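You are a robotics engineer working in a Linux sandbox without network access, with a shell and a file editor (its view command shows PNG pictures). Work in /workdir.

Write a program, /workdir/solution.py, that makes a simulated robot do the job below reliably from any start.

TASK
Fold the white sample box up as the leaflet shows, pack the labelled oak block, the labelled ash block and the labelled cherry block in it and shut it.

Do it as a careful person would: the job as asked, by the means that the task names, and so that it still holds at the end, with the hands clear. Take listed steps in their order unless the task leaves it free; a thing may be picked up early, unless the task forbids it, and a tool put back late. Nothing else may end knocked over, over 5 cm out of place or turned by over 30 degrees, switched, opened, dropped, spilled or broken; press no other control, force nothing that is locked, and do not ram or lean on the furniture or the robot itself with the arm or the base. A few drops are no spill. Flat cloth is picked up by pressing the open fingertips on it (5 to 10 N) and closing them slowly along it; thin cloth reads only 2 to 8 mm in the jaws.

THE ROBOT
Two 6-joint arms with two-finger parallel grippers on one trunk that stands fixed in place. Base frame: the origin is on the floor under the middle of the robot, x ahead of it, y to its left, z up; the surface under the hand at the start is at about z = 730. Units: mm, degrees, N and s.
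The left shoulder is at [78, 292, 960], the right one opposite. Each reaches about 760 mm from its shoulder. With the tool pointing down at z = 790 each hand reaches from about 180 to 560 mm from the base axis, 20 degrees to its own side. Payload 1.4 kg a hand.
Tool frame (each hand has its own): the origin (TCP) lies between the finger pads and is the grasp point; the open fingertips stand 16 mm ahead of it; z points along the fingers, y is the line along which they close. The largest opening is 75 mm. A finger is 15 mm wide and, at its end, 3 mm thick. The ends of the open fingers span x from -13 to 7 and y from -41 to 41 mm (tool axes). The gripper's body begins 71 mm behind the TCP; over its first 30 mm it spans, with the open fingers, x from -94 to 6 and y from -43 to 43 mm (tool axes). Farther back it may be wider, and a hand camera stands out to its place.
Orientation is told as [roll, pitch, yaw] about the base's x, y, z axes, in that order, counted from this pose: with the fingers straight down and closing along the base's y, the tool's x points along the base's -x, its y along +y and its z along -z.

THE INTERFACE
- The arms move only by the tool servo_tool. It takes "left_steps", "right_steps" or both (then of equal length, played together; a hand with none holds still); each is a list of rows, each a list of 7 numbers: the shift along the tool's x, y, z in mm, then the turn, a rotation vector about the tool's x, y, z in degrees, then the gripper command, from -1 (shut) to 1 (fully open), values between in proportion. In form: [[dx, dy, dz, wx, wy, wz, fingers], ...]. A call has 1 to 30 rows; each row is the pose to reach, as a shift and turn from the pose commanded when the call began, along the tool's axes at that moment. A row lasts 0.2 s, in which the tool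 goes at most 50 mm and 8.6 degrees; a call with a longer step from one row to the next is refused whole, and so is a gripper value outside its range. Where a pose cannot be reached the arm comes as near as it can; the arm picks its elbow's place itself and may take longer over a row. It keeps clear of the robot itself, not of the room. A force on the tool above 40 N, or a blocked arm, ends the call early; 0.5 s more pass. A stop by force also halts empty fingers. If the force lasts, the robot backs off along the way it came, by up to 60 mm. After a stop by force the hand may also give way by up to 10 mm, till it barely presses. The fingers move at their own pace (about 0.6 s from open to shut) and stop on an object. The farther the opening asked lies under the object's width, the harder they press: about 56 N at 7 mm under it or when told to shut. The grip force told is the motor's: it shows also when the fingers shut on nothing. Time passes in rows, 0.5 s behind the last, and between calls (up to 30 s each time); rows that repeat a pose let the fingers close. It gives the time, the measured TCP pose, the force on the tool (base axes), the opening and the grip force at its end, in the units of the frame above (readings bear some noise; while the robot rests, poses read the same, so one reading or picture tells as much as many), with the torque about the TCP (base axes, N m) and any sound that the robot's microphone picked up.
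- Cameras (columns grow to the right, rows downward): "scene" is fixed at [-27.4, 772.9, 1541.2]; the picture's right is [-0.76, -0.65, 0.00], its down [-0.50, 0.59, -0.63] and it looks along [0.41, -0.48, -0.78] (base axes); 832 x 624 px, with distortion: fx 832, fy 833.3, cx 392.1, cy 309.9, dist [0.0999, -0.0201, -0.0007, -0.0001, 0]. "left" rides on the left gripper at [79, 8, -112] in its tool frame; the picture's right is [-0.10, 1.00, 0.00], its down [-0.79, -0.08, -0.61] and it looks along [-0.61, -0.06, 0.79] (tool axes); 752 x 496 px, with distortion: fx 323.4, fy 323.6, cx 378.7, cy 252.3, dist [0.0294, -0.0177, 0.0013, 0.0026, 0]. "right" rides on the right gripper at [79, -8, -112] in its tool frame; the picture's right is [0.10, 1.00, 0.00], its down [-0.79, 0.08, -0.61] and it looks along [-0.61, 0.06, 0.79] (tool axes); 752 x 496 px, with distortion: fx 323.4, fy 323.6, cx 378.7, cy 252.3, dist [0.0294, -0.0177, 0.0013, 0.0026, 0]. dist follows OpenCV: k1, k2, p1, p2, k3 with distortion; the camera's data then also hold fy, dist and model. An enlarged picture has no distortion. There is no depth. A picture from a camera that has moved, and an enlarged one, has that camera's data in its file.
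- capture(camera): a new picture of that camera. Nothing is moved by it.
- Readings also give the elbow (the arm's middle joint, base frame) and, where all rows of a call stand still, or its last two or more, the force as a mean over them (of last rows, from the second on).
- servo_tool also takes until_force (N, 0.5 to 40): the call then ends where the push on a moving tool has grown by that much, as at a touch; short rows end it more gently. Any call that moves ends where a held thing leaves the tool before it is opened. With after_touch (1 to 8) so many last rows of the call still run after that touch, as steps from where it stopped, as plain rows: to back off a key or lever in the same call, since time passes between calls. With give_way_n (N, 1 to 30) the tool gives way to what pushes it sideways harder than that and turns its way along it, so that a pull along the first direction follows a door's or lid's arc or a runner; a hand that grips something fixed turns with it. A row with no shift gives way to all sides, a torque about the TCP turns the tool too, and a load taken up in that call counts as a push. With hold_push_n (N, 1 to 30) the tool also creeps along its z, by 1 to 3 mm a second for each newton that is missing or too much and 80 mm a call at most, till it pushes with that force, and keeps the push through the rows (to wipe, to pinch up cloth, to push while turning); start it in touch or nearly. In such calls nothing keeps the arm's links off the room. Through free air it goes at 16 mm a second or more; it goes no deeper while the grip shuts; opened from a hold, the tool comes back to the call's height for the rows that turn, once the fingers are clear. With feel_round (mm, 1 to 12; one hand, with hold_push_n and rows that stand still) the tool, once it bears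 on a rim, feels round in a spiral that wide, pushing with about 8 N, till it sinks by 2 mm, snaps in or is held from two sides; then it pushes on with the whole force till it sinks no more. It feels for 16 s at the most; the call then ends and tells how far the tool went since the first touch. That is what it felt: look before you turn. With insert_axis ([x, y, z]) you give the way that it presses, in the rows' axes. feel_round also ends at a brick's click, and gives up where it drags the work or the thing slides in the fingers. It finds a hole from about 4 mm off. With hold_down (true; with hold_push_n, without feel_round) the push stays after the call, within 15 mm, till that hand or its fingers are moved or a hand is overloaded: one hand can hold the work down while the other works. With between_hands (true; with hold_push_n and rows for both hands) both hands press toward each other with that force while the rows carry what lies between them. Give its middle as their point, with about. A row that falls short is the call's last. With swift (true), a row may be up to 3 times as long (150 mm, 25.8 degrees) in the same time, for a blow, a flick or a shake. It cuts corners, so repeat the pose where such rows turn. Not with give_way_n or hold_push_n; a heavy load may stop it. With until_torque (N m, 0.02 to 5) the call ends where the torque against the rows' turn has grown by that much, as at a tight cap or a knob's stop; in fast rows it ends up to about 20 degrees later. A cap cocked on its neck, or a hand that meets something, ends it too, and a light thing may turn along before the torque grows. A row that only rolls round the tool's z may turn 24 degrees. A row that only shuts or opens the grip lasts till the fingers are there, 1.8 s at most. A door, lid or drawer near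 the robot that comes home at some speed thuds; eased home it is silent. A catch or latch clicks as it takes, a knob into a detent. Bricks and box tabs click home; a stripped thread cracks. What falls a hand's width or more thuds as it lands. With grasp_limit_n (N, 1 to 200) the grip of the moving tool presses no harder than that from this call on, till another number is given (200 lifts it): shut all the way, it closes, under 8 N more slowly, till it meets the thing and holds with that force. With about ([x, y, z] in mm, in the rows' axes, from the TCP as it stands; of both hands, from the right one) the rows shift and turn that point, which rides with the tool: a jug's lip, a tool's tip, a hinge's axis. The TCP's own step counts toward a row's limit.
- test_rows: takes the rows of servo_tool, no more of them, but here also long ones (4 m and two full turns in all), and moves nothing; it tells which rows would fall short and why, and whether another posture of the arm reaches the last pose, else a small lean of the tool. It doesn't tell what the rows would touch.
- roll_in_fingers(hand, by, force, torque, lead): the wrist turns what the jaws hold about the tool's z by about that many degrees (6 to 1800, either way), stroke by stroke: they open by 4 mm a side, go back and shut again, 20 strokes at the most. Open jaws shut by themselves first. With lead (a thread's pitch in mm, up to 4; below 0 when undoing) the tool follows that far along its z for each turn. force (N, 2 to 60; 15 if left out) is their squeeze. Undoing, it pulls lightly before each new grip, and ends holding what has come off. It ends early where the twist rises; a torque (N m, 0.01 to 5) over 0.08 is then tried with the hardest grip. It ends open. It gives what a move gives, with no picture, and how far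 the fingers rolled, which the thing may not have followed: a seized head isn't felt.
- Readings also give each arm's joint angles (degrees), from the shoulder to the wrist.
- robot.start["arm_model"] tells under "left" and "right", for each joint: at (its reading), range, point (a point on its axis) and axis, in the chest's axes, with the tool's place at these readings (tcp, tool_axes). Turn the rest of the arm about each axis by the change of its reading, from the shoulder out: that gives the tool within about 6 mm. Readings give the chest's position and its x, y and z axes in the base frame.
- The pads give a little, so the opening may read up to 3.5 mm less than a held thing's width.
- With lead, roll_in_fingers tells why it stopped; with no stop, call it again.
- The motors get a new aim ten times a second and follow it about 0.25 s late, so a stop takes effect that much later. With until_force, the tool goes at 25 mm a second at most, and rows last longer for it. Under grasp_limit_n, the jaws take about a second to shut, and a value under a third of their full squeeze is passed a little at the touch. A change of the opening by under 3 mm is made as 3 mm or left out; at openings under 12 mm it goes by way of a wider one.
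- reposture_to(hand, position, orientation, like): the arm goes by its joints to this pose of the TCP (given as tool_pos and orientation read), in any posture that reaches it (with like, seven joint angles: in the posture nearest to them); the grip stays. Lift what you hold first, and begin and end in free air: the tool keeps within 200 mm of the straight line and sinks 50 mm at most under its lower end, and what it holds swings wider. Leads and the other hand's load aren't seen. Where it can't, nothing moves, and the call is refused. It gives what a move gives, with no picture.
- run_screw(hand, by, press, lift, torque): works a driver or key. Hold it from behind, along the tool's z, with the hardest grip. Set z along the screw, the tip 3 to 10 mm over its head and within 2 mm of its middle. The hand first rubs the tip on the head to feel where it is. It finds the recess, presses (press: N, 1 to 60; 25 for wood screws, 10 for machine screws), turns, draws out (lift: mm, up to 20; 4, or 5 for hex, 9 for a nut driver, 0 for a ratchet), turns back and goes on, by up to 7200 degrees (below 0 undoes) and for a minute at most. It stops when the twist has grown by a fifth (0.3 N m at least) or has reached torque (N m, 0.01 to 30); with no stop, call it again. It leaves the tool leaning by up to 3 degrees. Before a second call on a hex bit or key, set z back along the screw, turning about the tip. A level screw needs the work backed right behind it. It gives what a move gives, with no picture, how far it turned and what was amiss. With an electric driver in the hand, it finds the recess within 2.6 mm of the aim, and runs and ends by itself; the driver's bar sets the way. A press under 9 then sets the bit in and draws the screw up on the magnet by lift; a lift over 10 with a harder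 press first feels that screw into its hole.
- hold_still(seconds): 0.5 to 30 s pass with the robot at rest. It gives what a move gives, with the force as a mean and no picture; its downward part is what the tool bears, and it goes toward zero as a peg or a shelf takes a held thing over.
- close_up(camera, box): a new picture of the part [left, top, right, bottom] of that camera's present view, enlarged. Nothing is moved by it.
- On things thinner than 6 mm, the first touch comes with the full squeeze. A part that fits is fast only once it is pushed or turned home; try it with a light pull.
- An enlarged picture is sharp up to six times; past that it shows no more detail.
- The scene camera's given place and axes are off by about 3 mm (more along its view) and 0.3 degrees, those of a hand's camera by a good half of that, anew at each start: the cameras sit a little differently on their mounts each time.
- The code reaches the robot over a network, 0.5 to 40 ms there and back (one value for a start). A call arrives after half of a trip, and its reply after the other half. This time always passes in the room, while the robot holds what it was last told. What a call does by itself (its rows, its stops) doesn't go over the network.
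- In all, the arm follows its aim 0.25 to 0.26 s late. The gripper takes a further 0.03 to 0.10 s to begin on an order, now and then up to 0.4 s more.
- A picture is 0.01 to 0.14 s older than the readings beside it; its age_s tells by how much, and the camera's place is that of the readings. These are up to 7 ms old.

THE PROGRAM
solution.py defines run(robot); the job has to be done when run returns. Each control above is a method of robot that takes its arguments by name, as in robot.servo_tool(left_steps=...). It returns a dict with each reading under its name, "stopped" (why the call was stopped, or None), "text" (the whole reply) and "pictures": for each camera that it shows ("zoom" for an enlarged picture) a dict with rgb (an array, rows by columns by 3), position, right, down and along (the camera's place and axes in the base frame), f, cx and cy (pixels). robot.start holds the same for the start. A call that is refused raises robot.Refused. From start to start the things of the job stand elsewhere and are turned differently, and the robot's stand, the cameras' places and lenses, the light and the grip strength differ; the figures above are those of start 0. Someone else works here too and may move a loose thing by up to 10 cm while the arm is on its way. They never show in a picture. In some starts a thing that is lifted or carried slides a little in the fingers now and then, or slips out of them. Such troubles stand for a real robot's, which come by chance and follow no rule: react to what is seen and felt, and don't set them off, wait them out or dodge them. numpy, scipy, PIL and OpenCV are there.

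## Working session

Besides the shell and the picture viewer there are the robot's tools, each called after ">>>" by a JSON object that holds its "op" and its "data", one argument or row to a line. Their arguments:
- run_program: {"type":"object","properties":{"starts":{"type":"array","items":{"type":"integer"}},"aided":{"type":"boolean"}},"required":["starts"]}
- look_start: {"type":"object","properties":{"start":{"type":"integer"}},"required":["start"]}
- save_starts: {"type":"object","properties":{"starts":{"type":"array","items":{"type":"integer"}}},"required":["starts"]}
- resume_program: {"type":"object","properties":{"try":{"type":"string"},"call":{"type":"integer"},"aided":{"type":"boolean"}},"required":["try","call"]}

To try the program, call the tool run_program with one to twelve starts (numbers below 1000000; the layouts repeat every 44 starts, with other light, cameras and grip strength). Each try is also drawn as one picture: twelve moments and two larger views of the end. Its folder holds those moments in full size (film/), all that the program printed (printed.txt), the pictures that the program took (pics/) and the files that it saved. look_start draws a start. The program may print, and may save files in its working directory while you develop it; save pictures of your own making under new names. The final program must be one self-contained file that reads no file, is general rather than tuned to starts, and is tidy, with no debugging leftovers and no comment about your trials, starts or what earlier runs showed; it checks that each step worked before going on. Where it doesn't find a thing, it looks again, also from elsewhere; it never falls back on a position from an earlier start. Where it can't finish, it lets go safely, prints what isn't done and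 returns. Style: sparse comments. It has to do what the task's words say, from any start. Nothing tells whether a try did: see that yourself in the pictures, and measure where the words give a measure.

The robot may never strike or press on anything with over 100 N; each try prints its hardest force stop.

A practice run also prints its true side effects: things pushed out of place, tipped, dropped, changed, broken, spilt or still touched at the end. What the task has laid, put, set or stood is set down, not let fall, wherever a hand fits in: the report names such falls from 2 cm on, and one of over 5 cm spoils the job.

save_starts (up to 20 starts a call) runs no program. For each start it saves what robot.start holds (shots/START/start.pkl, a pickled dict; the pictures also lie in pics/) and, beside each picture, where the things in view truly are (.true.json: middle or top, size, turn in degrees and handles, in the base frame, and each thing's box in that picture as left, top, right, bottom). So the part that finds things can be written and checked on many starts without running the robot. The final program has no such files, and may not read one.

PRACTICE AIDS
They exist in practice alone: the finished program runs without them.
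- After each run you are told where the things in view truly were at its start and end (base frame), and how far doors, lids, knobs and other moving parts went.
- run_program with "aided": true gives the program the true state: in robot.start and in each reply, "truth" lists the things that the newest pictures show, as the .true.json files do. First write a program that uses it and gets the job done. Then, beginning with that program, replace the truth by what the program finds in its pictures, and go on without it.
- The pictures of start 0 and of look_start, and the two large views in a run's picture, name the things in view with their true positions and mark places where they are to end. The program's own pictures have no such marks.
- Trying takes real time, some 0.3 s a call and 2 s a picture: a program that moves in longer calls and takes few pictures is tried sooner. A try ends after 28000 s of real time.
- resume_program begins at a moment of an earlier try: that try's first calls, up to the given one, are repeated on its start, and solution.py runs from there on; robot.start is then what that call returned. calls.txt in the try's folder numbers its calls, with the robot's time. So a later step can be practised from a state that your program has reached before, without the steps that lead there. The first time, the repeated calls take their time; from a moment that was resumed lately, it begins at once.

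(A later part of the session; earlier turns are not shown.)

```bash
cd /workdir; cat src/core.py src/plan.py
```

```text
"""Folds the sample box, packs the three blocks in it and shuts it."""
import re
from collections import Counter, namedtuple
from contextlib import suppress
from itertools import product

import cv2
import numpy as np
from scipy.ndimage import map_coordinates
from scipy.spatial.distance import cdist
from scipy.spatial.transform import Rotation

TABLE = 730.0
UP = np.array([0.0, 0.0, 1.0])
NONE = np.zeros(3)


class Trouble(Exception):
    """A step that could not be done."""


class NoWay(Trouble):
    """No clear way was found."""


# ---------------------------------------------------------------- geometry

def vec(*values):
    return np.array(values, float)


def unit(v):
    return np.asarray(v, float) / np.linalg.norm(v)


def rv(degrees):
    return cv2.Rodrigues(np.radians(np.asarray(degrees, float)))[0]


def turn_of(R):
    w = vec(R[2, 1] - R[1, 2], R[0, 2] - R[2, 0], R[1, 0] - R[0, 1]) / 2
    sine, cosine = np.linalg.norm(w), (np.trace(R) - 1) / 2
    if cosine < -0.99:
        return np.degrees(cv2.Rodrigues(np.ascontiguousarray(R))[0].ravel())
    return np.degrees(w * (np.arctan2(sine, cosine) / sine if sine > 1e-9 else 1.0))


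def T(R=np.eye(3), p=NONE):
    M = np.eye(4)
    M[:3, :3] = R
    M[:3, 3] = p
    return M


def inv(M):
    return T(M[:3, :3].T, -M[:3, :3].T @ M[:3, 3])


def apply(M, points):
    return np.asarray(points, float) @ M[:3, :3].T + M[:3, 3]


def about(point, degrees):
    R = rv(degrees)
    return T(R, point - R @ point)


def squared(R):
    U, _, V = np.linalg.svd(R)
    return U @ V


def blend(A, B, share):
    R = A[:3, :3] @ rv(turn_of(A[:3, :3].T @ B[:3, :3]) * share)
    return T(R, A[:3, 3] + (B[:3, 3] - A[:3, 3]) * share)


def gap(A, B):
    return np.linalg.norm(B[:3, 3] - A[:3, 3]), np.linalg.norm(turn_of(A[:3, :3].T @ B[:3, :3]))


def flat_pose(x, y, yaw, z=TABLE):
    return T(rv([0, 0, yaw]), [x, y, z])


def yaw_of(M):
    return np.degrees(np.arctan2(M[1, 0], M[0, 0]))


def wrap(angle, period=360.0):
    return (angle + period / 2) % period - period / 2


def cos(degrees):
    return np.cos(np.radians(degrees))


def sin(degrees):
    return np.sin(np.radians(degrees))


# ---------------------------------------------------------------- the arms

DOWN = np.diag([-1.0, 1.0, -1.0])
TIP = vec(1.5, 0, 16)
JOINTS = [0, 1, 3, 4, 5, 6]
STIFFNESS = np.radians([80, 80, 80, 10, 10, 10])  # N m per degree
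FRICTION = vec(0.25, 1.0, 0.6, 0.5, 0.48, 0.42)  # degrees of lag
SAG = vec(0, 0, -0.3, 0, 0, 0)
GIVE = 0.16  # mm per N that the readings don't show

# A pose of the tool, the force it is to exert at the tool point `at`, and its opening.
Aim = namedtuple('Aim', 'pose force at opening', defaults=(NONE, TIP, None))


def stacked(aims):
    return Aim(*(np.array(column, float) for column in zip(*aims)))


def moved(frame, aim):
    return aim._replace(pose=frame @ aim.pose, force=aim.force @ frame[:3, :3].T)


def lifted(aim, height):
    return aim._replace(pose=T(p=UP * height) @ aim.pose, force=NONE)


def pressing(aim, press, sideways=NONE):
    return aim._replace(pose=T(p=-UP * GIVE * press) @ aim.pose, force=sideways - press * UP)


def placed(point, R, at=TIP):
    return T(R, np.asarray(point, float) - R @ at)


def leaning(heading, lean):
    """Fingers level with each other, pointing down and by `lean` toward the heading."""
    return rv([0, 0, heading]) @ rv([0, -lean, 0]) @ DOWN


def sole(lean):
    return vec(1.5 + 5.5 * np.clip(lean / 5, -1, 1), 0, 16)


class Kinematics:
    def __init__(self, model, chest):
        self.axes = np.array([unit(a) for a in np.array(model['axis'])[JOINTS]])
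        self.points = p = np.array(model['point'])[JOINTS] + chest
        self.zero = np.array(model['at'])[JOINTS]
        self.limits = np.array(model['range'], float)[JOINTS]
        self.tool = T(squared(np.array(model['tool_axes']).T), np.array(model['tcp']) + chest)
        wrist = p[5] + self.axes[5] * ((p[4] - p[5]) @ self.axes[5])
        self.wrist = apply(inv(self.tool), wrist)
        self.lengths = np.linalg.norm([p[2] - p[1], p[3] - p[2], wrist - p[3]], axis=1)
        self.neck = np.linalg.norm((p[1] - p[0])[:2])
        shapes = self.shape(self.pose(self.zero + np.eye(7, 6, -1)))[0]
        self.signs = np.sign(np.diag(shapes[1:] - shapes[0]))
        self.origin = self.zero - self.signs * shapes[0]

    def chain(self, q):
        """The tool's pose, and each joint's axis and a point on it; q may hold many postures."""
        M, axes, points = np.broadcast_to(np.eye(4), q.shape[:-1] + (4, 4)), [], []
        for axis, point, angle in zip(self.axes, self.points, (q - self.zero).T):
            axes.append(M[..., :3, :3] @ axis)
            points.append(M[..., :3, :3] @ point + M[..., :3, 3])
            K = np.zeros((4, 4))
            K[:3] = np.c_[np.cross(np.eye(3), axis), np.cross(point, axis)]
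            M = M @ (np.eye(4) + np.multiply.outer(sin(angle), K) + np.multiply.outer(1 - cos(angle), K @ K))
        return M @ self.tool, np.stack(axes, -2), np.stack(points, -2)

    def pose(self, q):
        return self.chain(q)[0]

    def torques(self, q, force, at):
        M, axes, points = self.chain(q)
        point = (M[..., :3, :3] @ at[..., None])[..., 0] + M[..., :3, 3]
        return (np.cross(axes, point[..., None, :] - points) * force[..., None, :]).sum(-1) / 1000

    def shape(self, poses):
        """For many poses at once: the links' angles, the reach left, and shoulder, elbow and wrist points."""
        upper, fore, hand = self.lengths
        x, z = poses[:, :3, 0], poses[:, :3, 2]
        wrist = poses[:, :3, :3] @ self.wrist + poses[:, :3, 3]
        heading = np.arctan2(*(wrist - self.points[0])[:, 1::-1].T)
        out = np.c_[np.cos(heading), np.sin(heading), 0 * heading]

        def ray(rise):
            return out * np.cos(rise)[:, None] + UP * np.sin(rise)[:, None]
        shoulder = vec(*self.points[0][:2], self.points[1][2]) + self.neck * out
        pitch = np.arctan2((z * out).sum(1), -z[:, 2]) - np.pi / 2
        knuckle = wrist - hand * ray(pitch)
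        d = knuckle - shoulder
        span = np.linalg.norm(d, axis=1)
        rise = np.arctan2(d[:, 2], (d * out).sum(1)) + np.arccos(
            np.clip((upper ** 2 + span ** 2 - fore ** 2) / (2 * upper * span), -1, 1))
        bend = np.arccos(np.clip((span ** 2 - upper ** 2 - fore ** 2) / (2 * upper * fore), -1, 1))
        across = ray(pitch + np.pi / 2)
        sway = np.arcsin(np.clip((z * np.cross(UP, out)).sum(1), -1, 1))
        roll = np.arctan2((np.cross(x, across) * z).sum(1), -(x * across).sum(1))
        angles = np.degrees(np.c_[heading, rise, bend, rise - bend - pitch, sway, roll])
        return angles, upper + fore - span, (shoulder, shoulder + upper * ray(rise), knuckle, wrist, across)

    def inverse(self, poses):
        """Joint angles for each pose, and the degrees left to the nearest limit."""
        angles, reach, _ = self.shape(poses)
        q = self.origin + self.signs * angles
        slack = np.minimum(q - self.limits[:, 0], self.limits[:, 1] - q).min(1)
        return q, np.minimum(slack, reach / 2 - 1)


class Arm:
    """Plans in true coordinates and makes up for joint offsets, friction and softness."""

    def __init__(self, cell, hand):
        start = cell.robot.start
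        self.cell, self.hand = cell, hand
        self.kin = Kinematics(start['arm_model'][hand], vec(0, 0, round(start['chest position'][2])))
        self.offset, self.bias, self.lag = np.zeros(6), SAG, FRICTION.copy()
        self.opening, self.adrift, self.laden = self.read('opening'), False, False
        self.rest, self.brace, self.floor = vec(-15, -5, 95, 70, 90, 0), None, 0.0
        self.mount = inv(self.kin.pose(self.joints())) @ camera_pose(start['pictures'][hand])
        self.restart()

    def read(self, name):
        return self.cell.reply[f'{self.hand}_{name}']

    def joints(self):
        return np.array(self.read('joint angles'))[JOINTS]

    def read_pose(self):
        roll, pitch, yaw = self.read('orientation')
        return T(rv([0, 0, yaw]) @ rv([0, pitch, 0]) @ rv([roll, 0, 0]) @ DOWN, self.read('tool_pos'))

    def restart(self):
        self.sent, self.q = self.read_pose(), self.joints()
        self.side, self.torque, self.force = np.zeros(6), np.zeros(6), NONE

    def pose(self):
        return self.kin.pose(self.joints() + self.offset)

    def goal(self):
        return self.kin.pose(self.q + self.offset)

    def command(self, q, torque):
        self.side = np.clip(self.side + (q - self.q) / 0.05, -1, 1)
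        self.q, self.torque = q, torque
        row = {self: (self.kin.pose(q + self.bias + self.lag * self.side + torque / STIFFNESS), self.opening)}
        if self.brace:
            arm, hold = self.brace
            row.update(arm.command(arm.q, arm.kin.torques(arm.q, hold.force - self.force * (0.5, 0.5, 0), hold.at)))
        return row

    def solve(self, pose):
        (q,), (slack,) = self.kin.inverse(pose[None])
        if slack < -4:
            raise Trouble('a pose is out of the %s arm\'s reach' % self.hand)
        return q - self.offset

    def row(self, aim):
        q, self.force = self.solve(aim.pose), aim.force
        return self.command(q, self.kin.torques(q, aim.force, aim.at))

    def move(self, *aims, step=30.0, turn=6.0, hold=0, ease=False, **options):
        """Goes through the aims in straight lines."""
        rows = []
        for aim in aims:
            self.solve(aim.pose)
        for aim in aims:
            A, B, torque, force = self.goal() @ T(p=aim.at), aim.pose @ T(p=aim.at), self.torque, self.force
            change = np.abs(self.kin.torques(self.q, aim.force, aim.at) - torque).max()
            count = int(np.ceil(max(*np.divide(gap(A, B), (step, turn)), change / 0.7, 1.0) - 0.01))
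            self.opening = self.opening if aim.opening is None else aim.opening
            shares = np.arange(1, count + 1) / count
            if ease and aim is aims[-1]:
                shares = np.r_[shares[:-1], 1 - vec(0.45, 0.15, 0.03, 0) / count]
            for share in shares:
                q = self.kin.inverse((blend(A, B, share) @ T(p=-aim.at))[None])[0][0] - self.offset
                self.force = force + share * (aim.force - force)
                rows.append(self.command(q, torque + share * (self.kin.torques(q, aim.force, aim.at) - torque)))
        self.send(rows + rows[-1:] * hold, **options)

    def follow(self, aims, limit=8.0, gain=0.7, **options):
        """Goes from aim to aim against a load, adding what force it takes to stay on the way."""
        extra = NONE
        for aim in aims:
            self.move(aim._replace(force=aim.force + extra), **options)
            SPY.watch and told(SPY.watch, 'step %s' % (aim.force + extra).round(1), True)  #D
            levers = self.kin.torques(self.q, np.eye(3), aim.at)
            give = levers / STIFFNESS @ levers.T * np.radians(1000) + GIVE * np.eye(3)
            extra = extra + gain * np.linalg.solve(give, apply(aim.pose, aim.at) - apply(self.pose(), aim.at))
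            extra = extra * min(1, limit / np.linalg.norm(extra))

    def swing(self, *stops, pace=7.0):
        rows = []
        for q in stops:
            start = self.q
            count = int(np.ceil(max(np.abs((q - start) / [0.8, 0.8, 1, 1, 1, 1.2]).max() / pace, 1)))
            rows += [self.command(start + (q - start) * (i + 1) / count, np.zeros(6)) for i in range(count)]
        self.send(rows, grasp_limit_n=200)

    def grip(self, opening, hold=0, **options):
        self.opening = opening
        self.send([self.command(self.q, self.torque)] * (1 + hold), **options)

    def settle(self, within=1.5):
        """In free air, corrects what the readings say is left of the way."""
        for _ in range(2):
            shift, turn = gap(self.pose() @ T(p=TIP), self.goal() @ T(p=TIP))
            if shift < within and turn < 0.4 * within:
                return
            error = np.clip(self.q - self.joints(), -1.2, 1.2)
            before = self.bias + self.lag * self.side
            self.side = np.where(np.abs(error) > 0.25, np.sign(error), self.side)
            self.bias = np.clip(self.bias + 0.5 * error, -1.2, 1.2)
            after = self.bias + self.lag * self.side
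            self.send([{self: (self.kin.pose(self.q + before + (after - before) * share), self.opening)}
                       for share in (0.55, 0.8, 0.93, 1.0)])

    def send(self, rows, **options):
        """Each row tells the pose to command and the opening, for this arm and for one that braces it."""
        arms, again, stride = list(rows[0]), 0, 49.0
        while rows:
            steps, last = [], {arm: arm.sent for arm in arms}
            for row in rows:
                count = int(max(max(np.divide(gap(last[arm], row[arm][0]), (stride, 8.4))) for arm in arms)) + 1
                steps += [{arm: (blend(last[arm], row[arm][0], (i + 1) / count), row[arm][1]) for arm in arms}
                          for i in range(count)]
                last = {arm: row[arm][0] for arm in arms}
            tables, rows = {}, steps[30:]
            for arm in arms:
                back, table = inv(arm.sent), tables.setdefault(arm.hand + '_steps', [])
                for arm.sent, opening in (step[arm] for step in steps[:30]):
                    D = back @ arm.sent
                    table.append([float(x) for x in (*D[:3, 3], *turn_of(D[:3, :3]), np.clip(opening / 37.5 - 1, -1, 1))])
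            reply = self.cell.order('servo_tool', **tables, **options)
            short = [float(mm) + 4 * float(degrees)
                     for mm, degrees in re.findall(r'short by ([\d.]+) mm and ([\d.]+) degrees', reply['text'])]
            for arm in arms:
                arm.adrift |= bool(short)
            if reply['stopped']:
                for arm in self.cell.arms.values():
                    arm.sent, arm.adrift = arm.read_pose(), True
            # A pad that merely comes off the card stops the call too; the push is then built up again gently.
            parted = re.search(r'row (\d+).*left the tool', reply['stopped'] or '')
            if parted and not self.laden and again < 4:
                rows, again, stride = steps[max(int(parted.group(1)) - 2, 0):], again + 1, 10.0
            elif reply['stopped'] or max(short, default=0) > 12 or 'would meet' in reply['text']:
                for arm in arms:
                    arm.restart()
                raise Trouble('the %s arm was stopped' % self.hand)

    def anchor(self):
        """In free air after a stop: commands a known pose, from which the rows count again."""
        R = self.sent[:3, :3] @ DOWN
        angles = np.degrees([np.arctan2(R[2, 1], R[2, 2]), -np.arcsin(R[2, 0]), np.arctan2(R[1, 0], R[0, 0])])
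        with suppress(self.cell.robot.Refused):
            self.cell.order('reposture_to', hand=self.hand, position=self.sent[:3, 3].tolist(), orientation=angles.tolist(),
                            like=list(self.read('joint angles')))
            self.adrift, self.bias = False, SAG

# ---------------------------------------------------------------- keeping clear

# Balls in tool axes (x, y, z, radius); a finger's y counts outward from its pad.
FINGER = np.array([(1.5, 1, 10, 6), (-3, 3, -3, 9), (-3, 4, -20, 11), (-22, 4, -14, 9), (-5, 9, -42, 14),
                   (-42, 7, -36, 13), (-30, 12, -56, 15), (-66, 10, -52, 13), (-89, 14, -64, 15), (-44, 12, -74, 15),
                   (-3, 15, -57, 13)])
HOUSING = np.array([(x, y, -75, 22) for x in (-10, -44, -78) for y in (-24, 24)]
                   + [(-44, 0, z, 33) for z in (-112, -145, -175)]
                   + [(5, 0, -122, 13), (32, 0, -122, 12), (58, 0, -122, 12), (87, 0, -123, 19)])
HAND = np.r_[FINGER, FINGER * vec(1, -1, 1, 1), HOUSING][:, :3]
SPREAD = np.outer(np.repeat([0.5, -0.5, 0], [len(FINGER), len(FINGER), len(HOUSING)]), [0, 1, 0])
RADII = np.r_[FINGER[:, 3], FINGER[:, 3], HOUSING[:, 3], 34, 36, 36, 44, 42, 42, 42, 42, 46, 42, 42]
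BERTH = RADII + np.r_[np.zeros(len(HAND) + 3), 0, 8, 16, 26, 36, 45, 45, 45]  # what the other arm has to keep off
TIPS = [0, 1, len(FINGER), len(FINGER) + 1]
PLATFORM = vec(-300, -440, 795), vec(175, 440, 868)


def balls(arm, poses, opening):
    """Centres of the balls that cover the arm, for each pose."""
    own = HAND + np.multiply.outer(opening, SPREAD)
    shoulder, elbow, knuckle, wrist, across = arm.kin.shape(poses)[2]
    links = ([wrist + 74 * across, (2 * wrist + knuckle) / 3 + 66 * across, (2 * wrist + knuckle) / 3 - 10 * across]
             + [knuckle + (elbow - knuckle) * k for k in np.linspace(0, 1, 6)]
             + [elbow + (shoulder - elbow) * k for k in (0.25, 0.5)])
    return np.concatenate([own @ poses[:, :3, :3].transpose(0, 2, 1) + poses[:, None, :3, 3], np.stack(links, 1)], 1)


def outside(points, low, high):
    d = np.maximum(low - points, points - high)
    return np.linalg.norm(np.maximum(d, 0), axis=-1) + np.minimum(d.max(-1), 0)


def apart(centres, points):
    """For each set of balls, its distance from the points."""
    return (cdist(centres.reshape(-1, 3), points).min(1).reshape(len(centres), -1) - RADII).min(1)


def between(centres, others):
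    """For each set of balls, its distance from all sets of the other arm."""
    distances = cdist(centres.reshape(-1, 3), others.reshape(-1, 3)) - np.tile(BERTH, len(others))
    return (distances.min(1).reshape(len(centres), -1) - BERTH).min(1)


def bulk(arm, q=None):
    """The arm's balls in that posture, or as it stands."""
    return balls(arm, arm.kin.pose((arm.q if q is None else q) + arm.offset)[None], arm.opening)


def body_room(arm, centres):
    """How far the balls are from the robot's platform, and the hand from its own shoulder and upper arm."""
    hand, shoulder = centres[:, :len(HAND)], arm.kin.points[0] * (1, 1, 0)
    own = np.concatenate([centres[:, -2:], np.broadcast_to(shoulder + np.outer((890, 960), UP), (len(centres), 2, 3))], 1)
    near = np.linalg.norm(hand[:, :, None] - own[:, None], axis=-1) - RADII[:len(HAND), None] - (42, 42, 58, 70)
    return np.minimum((outside(centres, *PLATFORM) - RADII).min(1), near.min((1, 2)))


def room(cell, arm, poses, opening, at_block=False):
    """For each pose, how far the arm is from its limits and from the fixed things."""
    centres = balls(arm, poses, opening)
    margins = [2 * arm.kin.inverse(poses)[1], body_room(arm, centres),
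               np.delete(centres[..., 2] - RADII - TABLE, TIPS, 1).min(1) * 3]
    if not at_block:
        # A finger that came down on card beyond the table's edge would tip the box off.
        margins.append(np.maximum(centres[:, TIPS, 0] - cell.table_edge - 15, 4 * (centres[:, TIPS, 2] - TABLE - 23)).min(1))
    for name, (frame, low, high) in cell.obstacles.items():
        if not (at_block and name == 'board'):
            margins.append((outside(apply(inv(frame), centres), low, high) - RADII).min(1))
    return np.min(margins, 0)


def loaded(cell, arm, aims):
    """Room for the stacked aims and for the poses commanded to exert their forces, and how far those lead."""
    q = arm.kin.inverse(aims.pose)[0] - arm.offset
    led = arm.kin.pose(q + arm.kin.torques(q, aims.force, aims.at) / STIFFNESS)
    centres = balls(arm, led, aims.opening)
    margin = np.min([room(cell, arm, aims.pose, aims.opening), 4 * arm.kin.inverse(led)[1] + 4, body_room(arm, centres)], 0)
    return margin, centres, np.linalg.norm(led[:, :3, 3] - aims.pose[:, :3, 3], axis=1)


def backed(pose, distance):
    return pose @ T(p=-UP * distance)


def raised(pose, height):
    return T(p=UP * max(0.0, TABLE + height - apply(pose, TIP)[2])) @ pose


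def way_room(cell, arm, stops, others):
    """The least room on a way that goes by the joints from stop to stop."""
    q = np.concatenate([np.linspace(a, b, int(np.abs(b - a).max() / 3) + 2)[1:] for a, b in zip(stops, stops[1:])])
    poses = arm.kin.pose(q + arm.offset)
    centres = balls(arm, poses, arm.opening)
    return min(room(cell, arm, poses, arm.opening).min(), apart(centres, cell.card()).min(),
               centres[:, TIPS, 2].min() - TABLE - 12, between(centres, others).min() - 8)


def posture(arm, pose):
    (q,), (slack,) = arm.kin.inverse(pose[None])
    return q - arm.offset if slack > -1 else None


def route(cell, arm, start, end, others):
    """The shortest way between two postures that is clear, and by how much it has less room than its ends allow."""
    here, there = arm.kin.pose(np.array([start, end]) + arm.offset)
    ways, dice = [[start, end]], np.random.default_rng(cell.failures.total())
    for height in (90, 140, 200):
        for stops in ((raised(here, height), raised(there, height)), (backed(here, height - 50), backed(there, height - 50))):
            ways.append([start, *(q for q in (posture(arm, pose) for pose in stops) if q is not None), end])
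    for i in range(120):
        way = ways[1 + i % 6]
        middle = (way[1] + way[-2] + arm.rest * i / 60) / (2 + i / 60) + dice.normal(0, 8 + i / 6, 6)
        if np.all(np.abs(middle - arm.kin.limits.mean(1)) < np.ptp(arm.kin.limits, axis=1) / 2 - 4):
            ways.append([start, way[1], middle, way[-2], end])
    enough = min(16.0, way_room(cell, arm, [end, end], others) - 2, way_room(cell, arm, [start, start], others) - 2)
    margins = []
    for i, way in enumerate(ways):
        margins.append(way_room(cell, arm, way, others))
        if max(margins) >= enough - i / 25:
            break
    best = int(np.argmax(margins))
    return ways[best][1:], enough - margins[best] if margins[best] > min(enough - 5, 0) else np.inf


def convoy(cell, *orders):
    """Each order lists the arms that move in turn, with their postures; plays the first order that is clear."""
    options = []
    for order in orders:
        at, legs, lack = {arm: arm.q for arm in cell.arms.values()}, [], 0.0
        for arm, end in order:
            if end is None:
                raise NoWay('a pose is out of reach')
            others = bulk(cell.other(arm), at[cell.other(arm)])
            if between(bulk(arm, end), others)[0] < 0:
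                lack = np.inf
            if lack < np.inf and np.abs(end - at[arm]).max() > 0.2:
                stops, short = route(cell, arm, at[arm], end, others)
                at[arm], legs, lack = end, legs + [(arm, stops)], max(lack, short)
        options.append((lack, legs))
        if lack < 5:
            break
    lack, legs = min(options, key=lambda option: option[0])
    if lack == np.inf:
        raise NoWay('there is no clear way')
    for arm, stops in legs:
        if arm.adrift:
            arm.anchor()
        arm.swing(*stops)


def travel(cell, arm, pose):
    convoy(cell, [(arm, posture(arm, pose))])


def retreat(cell, arm, distance):
    """Draws the hand back and up, as far as the arm can and by the line that has most room."""
    here, others, options = arm.goal(), bulk(cell.other(arm)), []
    for upward in (0.5, 0.0, 1.0):
        way = unit(upward * UP - (1 - upward) * here[:3, 2]) * distance
        poses = np.array([T(p=way * share) @ here for share in np.linspace(0, 1, 9)])
        margin = np.minimum(room(cell, arm, poses, arm.opening), between(balls(arm, poses, arm.opening), others) - 4)
        count = np.argmax(np.r_[margin < min(margin[0], 2) - 1, True])
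        options.append((count, poses[count - 1]))
    arm.move(Aim(max(options, key=lambda option: option[0])[1]), step=15)


def park(cell, arm):
    other = cell.other(arm)
    convoy(cell, [(arm, arm.rest)], [(other, other.rest), (arm, arm.rest)])


def bring(cell, arm, aim, *later):
    """To the aim, with the other arm sent to rest if it is in the way there or at the later aims."""
    arm.opening = aim.opening
    other, aims = cell.other(arm), stacked([aim, *later])
    centres = np.r_[balls(arm, aims.pose, aims.opening), loaded(cell, arm, aims)[1]]
    go, yields = (arm, posture(arm, aim.pose)), (other, other.rest)
    orders = [go], [yields, go], [(arm, arm.rest), yields, go]
    convoy(cell, *orders[int(between(centres, bulk(other)).min() < 30):])


def bring_both(cell, arm, aim, others_aim):
    other = cell.other(arm)
    arm.opening, other.opening = aim.opening, others_aim.opening
    one, two = (arm, posture(arm, aim.pose)), (other, posture(other, others_aim.pose))
    rests = (other, other.rest), (arm, arm.rest)
    convoy(cell, [one, two], [two, one], [rests[0], one, two], [rests[1], two, one], [*rests, two, one], [*rests[::-1], one, two])
```

```bash
cd /workdir; cat src/see.py
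```

```text
# ---------------------------------------------------------------- seeing

# Points on edges, the way along each (the face lies to its left), and what they belong to.
Edges = namedtuple('Edges', 'points along owner cut')


def edges_of(outline, owner=0, creases=(), spacing=7.0, hole=False):
    a = np.array(outline, float)
    b = np.roll(a, -1, 0)
    sense = np.sign(np.sum(a[:, 0] * b[:, 1] - a[:, 1] * b[:, 0])) * (-1 if hole else 1)
    rows = []
    for i, (p, q) in enumerate(zip(a, b)):
        count = int(np.linalg.norm(q - p) / spacing)
        rows += [((*(p + (q - p) * (k + 1) / (count + 1)), 0), (*(sense * unit(q - p)), 0), owner, i not in creases)
                 for k in range(count)]
    return rows


def gathered(rows):
    return Edges(*map(np.array, zip(*rows)))


def picked(table, index):
    return type(table)(*(column[index] for column in table))


def panel_map():
    plan = np.full((560, 320), -1, np.int16)
    for i, panel in enumerate(PANELS.values()):
        cv2.fillPoly(plan, [np.round((np.array(panel[3]) + (160, 200)) * 16).astype(np.int32)], i, shift=4)
    return plan


BLOOM = 0.25  # pixels by which white spreads
NAMES = list(PANELS)
PANEL_MAP = panel_map()
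BLANK_EDGES = gathered([row for i, panel in enumerate(PANELS.values()) for row in edges_of(panel[3], i, panel[4])]
                       + [row for slot in SLOTS for row in edges_of(slot, hole=True)])
CARRIES = np.array([[name in family(crease) for crease in CREASES] for name in NAMES])


def box_edges(box, angles, eye, names=NAMES):
    """The edges of these panels at which white card meets something else, as seen from the eye."""
    frames = box @ np.array(list(panel_frames(angles).values()))
    points, along, owner, cut = picked(BLANK_EDGES, np.isin(BLANK_EDGES.owner, [NAMES.index(name) for name in names]))
    R, p = frames[:, :3, :3], frames[:, :3, 3]
    eyes = np.einsum('ki,kij->kj', eye - p, R)
    facing = np.sign(eyes[owner, 2:] - CARD / 2)
    out = np.cross(along, UP)
    probes, points = points + 2.5 * out + UP * CARD / 2, points + UP * (1 + facing) * CARD / 2
    sight = eyes[owner] - points
    distance = np.linalg.norm(sight, axis=1)
    stripe = cut & ((sight * out).sum(1) > 0.22 * distance)
    points, along, probes = (np.einsum('nij,nj->ni', R[owner], x) for x in (points, along * facing, probes))
    rays = (probes + p[owner] - eye) @ R
    with np.errstate(all='ignore'):
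        share = (CARD / 2 - eyes[:, 2:]) / rays[..., 2]
        hits = np.nan_to_num(eyes[:, None, :2] + share[..., None] * rays[..., :2] + (160.5, 200.5)).clip(0, (319, 559)).astype(int)
    index = np.arange(len(NAMES))[:, None]
    met = (PANEL_MAP[hits[..., 1], hits[..., 0]] == index) & (index != owner) & (share > 0)
    hidden = (met & (share < 1 - 2 / distance)).any(0)
    return picked(Edges(points + p[owner], along, owner, cut), ~hidden & (stripe | ~met.any(0)))


class View:
    """A picture, with the distance from each pixel to the nearest white edge of each direction."""
    BINS = 12

    def __init__(self, cell, name, picture):
        self.cell, self.name, self.arm, self.slip = cell, name, cell.arms.get(name), np.zeros(6)
        self.f, self.centre = vec(picture['f'], picture.get('fy', picture['f'])), vec(picture['cx'], picture['cy'])
        self.rgb, self.mount = np.ascontiguousarray(picture['rgb']), camera_pose(picture)
        self.size = vec(*self.rgb.shape[1::-1])
        if picture.get('dist') is not None:
            K = np.r_[np.c_[np.diag(self.f), self.centre], [UP]]
            maps = cv2.initUndistortRectifyMap(K, np.array(picture['dist']), None, K, self.rgb.shape[1::-1], cv2.CV_32F)
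            self.rgb = cv2.remap(self.rgb, *maps, cv2.INTER_CUBIC, borderMode=cv2.BORDER_REPLICATE)
        if self.arm:
            self.q = self.arm.kin.inverse((self.mount @ inv(self.arm.mount))[None])[0][0]
            self.mount = self.arm.mount
        self.locate()
        logs = np.log(cv2.GaussianBlur(self.rgb.astype(np.float32), (0, 0), 0.8) + 15)
        self.white = logs[..., 2] - 0.72 * logs[..., 0]
        self.covered = self.cover()
        self.distances = self.chamfer()

    def locate(self):
        self.carrier, self.axes, self.pivots = self.arm.kin.chain(self.q + self.arm.offset) if self.arm else (np.eye(4), 0, 0)
        error = self.cell.mount_errors[self.name] + self.slip
        self.pose = self.carrier @ T(rv(error[3:]) @ self.mount[:3, :3], self.mount[:3, 3] + error[:3])
        self.eye = self.pose[:3, 3]

    def project(self, points):
        """Pixels and depths."""
        local = (points - self.eye) @ self.pose[:3, :3]
        return local[..., :2] / np.maximum(local[..., 2:], 1) * self.f + self.centre, local[..., 2]

    def cover(self):
        mask = np.zeros(self.white.shape, np.uint8)
        for arm in self.cell.arms.values():
            centres = balls(arm, arm.pose()[None], arm.read('opening'))[0]
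            for centre, radius, pixel, depth in zip(centres, RADII, *self.project(centres)):
                if depth > radius + 8 and np.abs(pixel).max() < 5000:
                    size = self.f[0] * (radius + 2 + 5 * (arm is not self.arm)) * np.linalg.norm(centre - self.eye) / depth ** 2
                    cv2.circle(mask, tuple(np.round(pixel).astype(int).tolist()), int(size), 1, -1)
        slab = np.stack(np.meshgrid(np.linspace(-150, 170, 17), np.linspace(-435, 435, 30), (810, 857)), -1).reshape(-1, 3)
        pixels, depth = self.project(slab)
        if (depth > 30).any():
            cv2.fillConvexPoly(mask, cv2.convexHull(pixels[depth > 30].astype(np.int32)), 1)
        mask[:3], mask[-3:], mask[:, :3], mask[:, -3:] = 1, 1, 1, 1
        return mask > 0

    def chamfer(self):
        dx, dy = (cv2.Sobel(self.white, cv2.CV_32F, *order) * 125 for order in ((1, 0), (0, 1)))
        edges = cv2.Canny(dx.astype(np.int16), dy.astype(np.int16), 26, 42, L2gradient=True) > 0
        rows, columns = np.nonzero(edges & ~self.covered)
        bins = np.arctan2(dy[rows, columns], dx[rows, columns]) / (2 * np.pi) * self.BINS
        maps = np.empty((self.BINS, *edges.shape), np.uint8)
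        for k in range(self.BINS):
            mine, blank = np.abs(wrap(bins - k, self.BINS)) < 0.85, np.ones(edges.shape, np.uint8)
            blank[rows[mine], columns[mine]] = 0
            maps[k] = np.minimum(4 * cv2.distanceTransform(blank, cv2.DIST_L2, 3), 255)
        return maps

    def spots(self, points, along):
        """For edge points: pixels, the way to the white side, pixels per mm, and how much each counts."""
        pixels, depth = self.project(points)
        step = self.project(points + along)[0] - pixels
        length = np.linalg.norm(step, axis=-1) + 1e-9
        x, y = np.moveaxis((pixels + 0.5).clip(0, self.size - 1).astype(int), -1, 0)
        seen = (depth > 25) & ~self.covered[y, x]
        return pixels, step[..., ::-1] * (1, -1) / length[..., None], self.f[0] / np.maximum(depth, 25), seen * np.minimum(length * 1.4, 1)

    def evidence(self, points, along, slack):
        """How well the picture bears each edge point out, give or take `slack` mm, and how much it counts."""
        pixels, inward, scale, weight = self.spots(points, along)
        x, y = np.moveaxis((pixels + 0.5).clip(0, self.size - 1).astype(int), -1, 0)
        k = np.round(np.arctan2(inward[..., 1], inward[..., 0]) / (2 * np.pi) * self.BINS).astype(int) % self.BINS
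        return np.exp(-0.5 * (self.distances[k, y, x] / 4 / np.minimum(0.7 + slack * scale, 24)) ** 2), weight

    def score(self, points, along, slack, chance=0.3):
        found, weight = self.evidence(points, along, slack)
        return ((found - chance) * weight).sum(-1)

    def misfits(self, edges, slack):
        """How far (mm) the picture's edge lies from each edge point, and how moving the point shortens that."""
        pixels, inward, scale, weight = self.spots(edges.points, edges.along)
        reach = np.minimum(1.5 + slack * scale, 40)[:, None]
        steps = np.linspace(-1, 1, int(np.median(reach)) * 4 + 9) * 1.5 * reach

        def whiteness(shift):
            where = pixels[:, None] + (steps + shift)[..., None] * inward[:, None]
            return map_coordinates(self.white, (where[..., 1], where[..., 0]), order=1, mode='nearest')
        rise = whiteness(0.75) - whiteness(-0.75)
        peak = (rise[:, 1:-1] >= rise[:, :-2]) & (rise[:, 1:-1] > rise[:, 2:]) & (rise[:, 1:-1] > 0.045)
        merit = peak * np.minimum(rise[:, 1:-1], 0.16) * np.exp(-0.5 * (steps[:, 1:-1] / reach * 1.5) ** 2)
        i, k = np.arange(len(rise)), merit.argmax(1) + 1
        before, top, after = rise[i, k - 1], rise[i, k], rise[i, k + 1]
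        shift = steps[i, k] + (steps[:, 1] - steps[:, 0]) * np.clip((after - before) / (2 * (2 * top - before - after) + 1e-9), -1, 1)
        pull = np.c_[inward, -(inward * (pixels - self.centre) / self.f).sum(1)] @ self.pose[:3, :3].T
        return (shift + BLOOM) / scale, pull, weight * peak.any(1), scale


def camera_pose(picture):
    return T(squared(np.array([picture['right'], picture['down'], picture['along']]).T), picture['position'])


def turning(points, pull, axes, pivots):
    """How much a degree about each axis moves each point along its pull."""
    return np.radians(np.cross(points, pull) @ axes.T + pull @ np.cross(pivots, axes).T)


def places(views, edges, frame, span, turn, step):
    """The places for a rigid thing within a span and turn of the frame, the best first; edges tells its edges from an eye."""
    xs, ys = (np.arange(-(s // step), s // step + 1) * step for s in np.broadcast_to(span, 2))
    shifts = np.stack(np.meshgrid(xs, ys, [0.0]), -1).reshape(-1, 1, 3)
    yaws = np.linspace(-turn, turn, 2 * int(np.ceil(turn * 3.5 / step)) + 1)
    scores = np.zeros((len(yaws), len(shifts)))
    for view in views:
        points, along = edges(view.eye)[:2]
        some = slice(None, None, 1 + len(points) // 90)
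        for row, yaw in zip(scores, yaws):
            M = about(frame[:3, 3], UP * yaw)
            row += some.step * view.score(apply(M, points[some]) + shifts, along[some] @ M[:3, :3].T, 0.7 * step, 0.35)
    while True:
        i, k = np.unravel_index(scores.argmax(), scores.shape)
        yield T(p=shifts[k, 0]) @ about(frame[:3, 3], UP * yaws[i]) @ frame, scores[i, k]
        scores[np.ix_(np.abs(yaws - yaws[i]) < 0.7 * step, np.abs(shifts - shifts[k]).max((1, 2)) < 1.5 * step)] = -np.inf


def search(*arguments):
    return next(places(*arguments))


SLIP = {'scene': np.repeat([0.3, 0.02], 3), 'left': np.repeat([0.8, 0.13], 3), 'right': np.repeat([0.8, 0.13], 3)}
MOUNT = {'scene': np.repeat([6.0, 0.4], 3), 'left': np.repeat([2.5, 0.2], 3), 'right': np.repeat([2.5, 0.2], 3)}


def refine(cell, views, slacks, leeway, calibrate=False, shift=30.0, names=NAMES):
    """Fits the box's place and creases to the views, with the arms' and cameras' errors if asked; gives the doubts left."""
    place, angles = vec(*cell.box[:2, 3], yaw_of(cell.box)), vec(*(cell.angles[name] for name in CREASES))
    unknowns = {'place': (place, place.copy(), shift * vec(1, 1, 0.3)),
                'angles': (angles, angles.copy(), vec(*(leeway.get(name, 0.01) for name in CREASES)))}
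    for view in views:
        unknowns[view] = view.slip, 0.0, SLIP[view.name]
        if calibrate:
            unknowns[view.name] = cell.mount_errors[view.name], 0.0, MOUNT[view.name]
            if view.arm:
                unknowns[view.arm] = view.arm.offset, 0.0, np.full(6, 1.5)
    ends = np.cumsum([len(values) for values, _, _ in unknowns.values()])
    column = {key: slice(end - len(unknowns[key][0]), end) for key, end in zip(unknowns, ends)}
    firmness = np.concatenate([spread for _, _, spread in unknowns.values()]) ** -2.0
    for slack in slacks:
        frames = panel_frames(cell.angles)
        hinges = [(cell.box @ frames[name], *PANELS[name][1:3]) for name in CREASES]
        axes = np.array([M[:3, :2] @ axis for M, _, axis in hinges])
        pivots = np.array([apply(M, (*point, CARD / 2)) for M, point, _ in hinges])
        rows, errors, weights, noises = [], [], [], []
        for view in views:
            edges = box_edges(cell.box, cell.angles, view.eye, names)
            error, pull, weight, scale = view.misfits(edges, slack)
            J, R = np.zeros((len(error), ends[-1])), view.carrier[:3, :3]
            J[:, column['place']] = np.c_[pull[:, :2], turning(edges.points, pull, UP[None], cell.box[None, :3, 3])]
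            J[:, column['angles']] = turning(edges.points, pull, axes, pivots) * CARRIES[edges.owner]
            J[:, column[view]] = -np.c_[pull @ R, turning(edges.points, pull, R.T, view.eye[None])]
            if calibrate:
                J[:, column[view.name]] = J[:, column[view]]
                if view.arm:
                    J[:, column[view.arm]] = -turning(edges.points, pull, view.axes, view.pivots)
            rows, errors, weights = rows + [J], errors + [error], weights + [weight]
            noises.append(0.4 / scale + np.where(edges.cut, 0.25, 1.5) + slack / 6)
        J, error, weight, noise = map(np.concatenate, (rows, errors, weights, noises))
        strain = np.concatenate([middle - values for values, middle, _ in unknowns.values()]) * firmness
        change = np.zeros(ends[-1])
        for wide in (4, 2, 1.5, 1, 1):
            weighted = J.T * (0.3 * weight / (noise ** 2 + ((error - J @ change) / wide) ** 2))
            information = weighted @ J + np.diag(firmness)
            change = np.linalg.solve(information, weighted @ error + strain)
        for key, (values, _, _) in unknowns.items():
            values += change[column[key]]
        cell.box = flat_pose(*place)
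        cell.angles.update(zip(CREASES, angles))
        for view in views:
            view.locate()
    return dict(zip(['x', 'y', 'yaw'] + CREASES, np.sqrt(np.diag(np.linalg.inv(information)))))


def support(cell, views, names=NAMES):
    """How many edge points of these panels the views bear out, and which share that is of those in sight."""
    found = total = 0.0
    for view in views:
        edges = box_edges(cell.box, cell.angles, view.eye, names)
        evidence, weight = view.evidence(edges.points, edges.along, np.where(edges.cut, 1.0, 2.5))
        found, total = found + evidence @ weight, total + weight.sum()
    return found, found / (total + 1e-6)


def register(cell, views, view):
    """Adds a view of the flat blank to those from which the arms' and cameras' errors are learnt."""
    view.locate()
    seen, score = search([view], lambda eye: box_edges(cell.box, cell.angles, eye), cell.box, 54, 10, 9)
    if score < 15:
        return
    back, R = cell.box @ inv(seen), view.carrier[:3, :3]
    view.slip[:] = np.r_[(apply(back, view.eye) - view.eye) @ R, turn_of(back[:3, :3]) @ R]
    view.locate()
    views.append(view)
    refine(cell, views, (9, 7, 5, 3, 2, 1.5), {}, True)
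    if support(cell, [view])[1] < 0.6:
        views.pop().slip[:] = 0
        refine(cell, views, (7, 5, 3, 2, 1.5), {}, True)


def bent(name, angle):
    """The wall top is too narrow to be told from the inner wall, so the two share one bend."""
    top = float(np.clip(0.8 * (angle - 8), 0, 87))
    return {'top': top, 'inner': angle - top} if name == 'inner' else {name: angle}


def bend_of(angles, name):
    return angles[name] + (angles['top'] if name == 'inner' else 0)


def scan(cell, views, angles, name, loose):
    """The angles of this crease, and of those beyond it, that the views bear out best."""
    def score(trial):
        return sum(view.score(*box_edges(cell.box, trial, view.eye, names)[:2], 2.0) for view in views)
    names = [other for other in NAMES if not any(other in family(crease) for crease in loose if crease in family(name)[1:])]
    now, options = bend_of(angles, name), [angles]
    if name in loose:
        low, high = (-90, 140) if 'ear' in name else (0, 190) if name == 'inner' else (-25, 140) if name == 'lid' else (0, 140)
        trials = np.arange(low, high, 1.5 if name == 'lid' else 3.0)
        options = [{**angles, **bent(name, angle)} for angle in trials]
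        scores = np.r_[-np.inf, [score(option) for option in options] - 0.03 * np.abs(trials - now), -np.inf]
        peaks = np.flatnonzero((scores[1:-1] >= scores[:-2]) & (scores[1:-1] > scores[2:]) & (scores[1:-1] > scores.max() - 6))
        options = [options[i] for i in sorted(peaks, key=lambda i: -scores[i + 1])[:3]]
        options += [{**angles, name: angle} for angle in (0.0, 20.0, 90.0) if name == 'back']
    for child in family(name)[1:]:
        if child != 'top' and PANELS[child][0] in (name, 'top'):
            options = [scan(cell, views, option, child, loose) for option in options]
    names = NAMES
    return max(options, key=score) if len(options) > 1 else options[0]


def locate(cell, views, names=NAMES):
    """Finds the box by these panels: near its last place or, if the views don't bear that out, farther off."""
    def edges(eye):
        return box_edges(cell.box, cell.angles, eye, names)
    last = cell.box
    near, score = cell.box, _ = search(views, edges, last, 20, 6, 4)
    refine(cell, views, (4, 2.5), {}, names=names)
    if support(cell, views, names)[1] < 0.72:
        far, rival = search(views, edges, search(views, edges, last, 130, 40, 10)[0], 12, 4, 4)
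        cell.box = far if rival > score else near
        refine(cell, views, (4, 2.5), {}, names=names)


Fit = namedtuple('Fit', 'merit share box angles doubts')


def fit_creases(cell, views, worked):
    """Finds the creases of a box whose place is about known; those that were worked on may stand anyhow."""
    loose = set(worked)
    for _ in range(2):
        for name in ('side+', 'side-', 'front', 'back'):
            cell.angles = dict(scan(cell, views, cell.angles, name, loose))
        leeway = {name: 10.0 if name in loose | {'top'} else 3.0 for name in CREASES if name not in cell.locked}
        doubts = refine(cell, views, (3, 2, 1.5), leeway)
        amiss = {name for name in set(leeway) - {'top'} for found, share in [support(cell, views, [name])]
                 if share < 0.5 and found > 8 * share + 1e-3}
        if amiss <= loose:
            break
        loose |= amiss
    found, share = support(cell, views)
    return Fit(found * (1 - 0.45 / max(share, 0.01)), share * (found > 60), cell.box, cell.angles, doubts)


def track(cell, views, worked):
    """Finds the box and its creases again; tries other places for it while the views don't bear the fit out."""
    box, angles = cell.box, dict(cell.angles)
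    still = [name for name in NAMES if not any(name in family(crease) for crease in worked)]
    locate(cell, views, still)
    best = fit_creases(cell, views, worked)
    for names, span, turn, step in ((NAMES, 30, 9, 5), (NAMES, 130, 40, 10), (still, 130, 40, 10)):
        guess = {**angles, **{name: best.angles[name] for name in worked}}
        options = places(views, lambda eye: box_edges(box, guess, eye, names), box, span, turn, step)
        for _ in range(3):
            if best.share > 0.72:
                break
            for view in views:
                view.slip[:] = 0
                view.locate()
            cell.box, cell.angles = next(options)[0], dict(guess)
            cell.box = search(views, lambda eye: box_edges(cell.box, guess, eye, names), cell.box, step, 0.3 * step, 2.5)[0]
            refine(cell, views, (3, 2), {}, names=names)
            best = max(best, fit_creases(cell, views, worked), key=lambda fit: fit.merit)
    cell.box, cell.angles = best.box, dict(best.angles)
    return best
```

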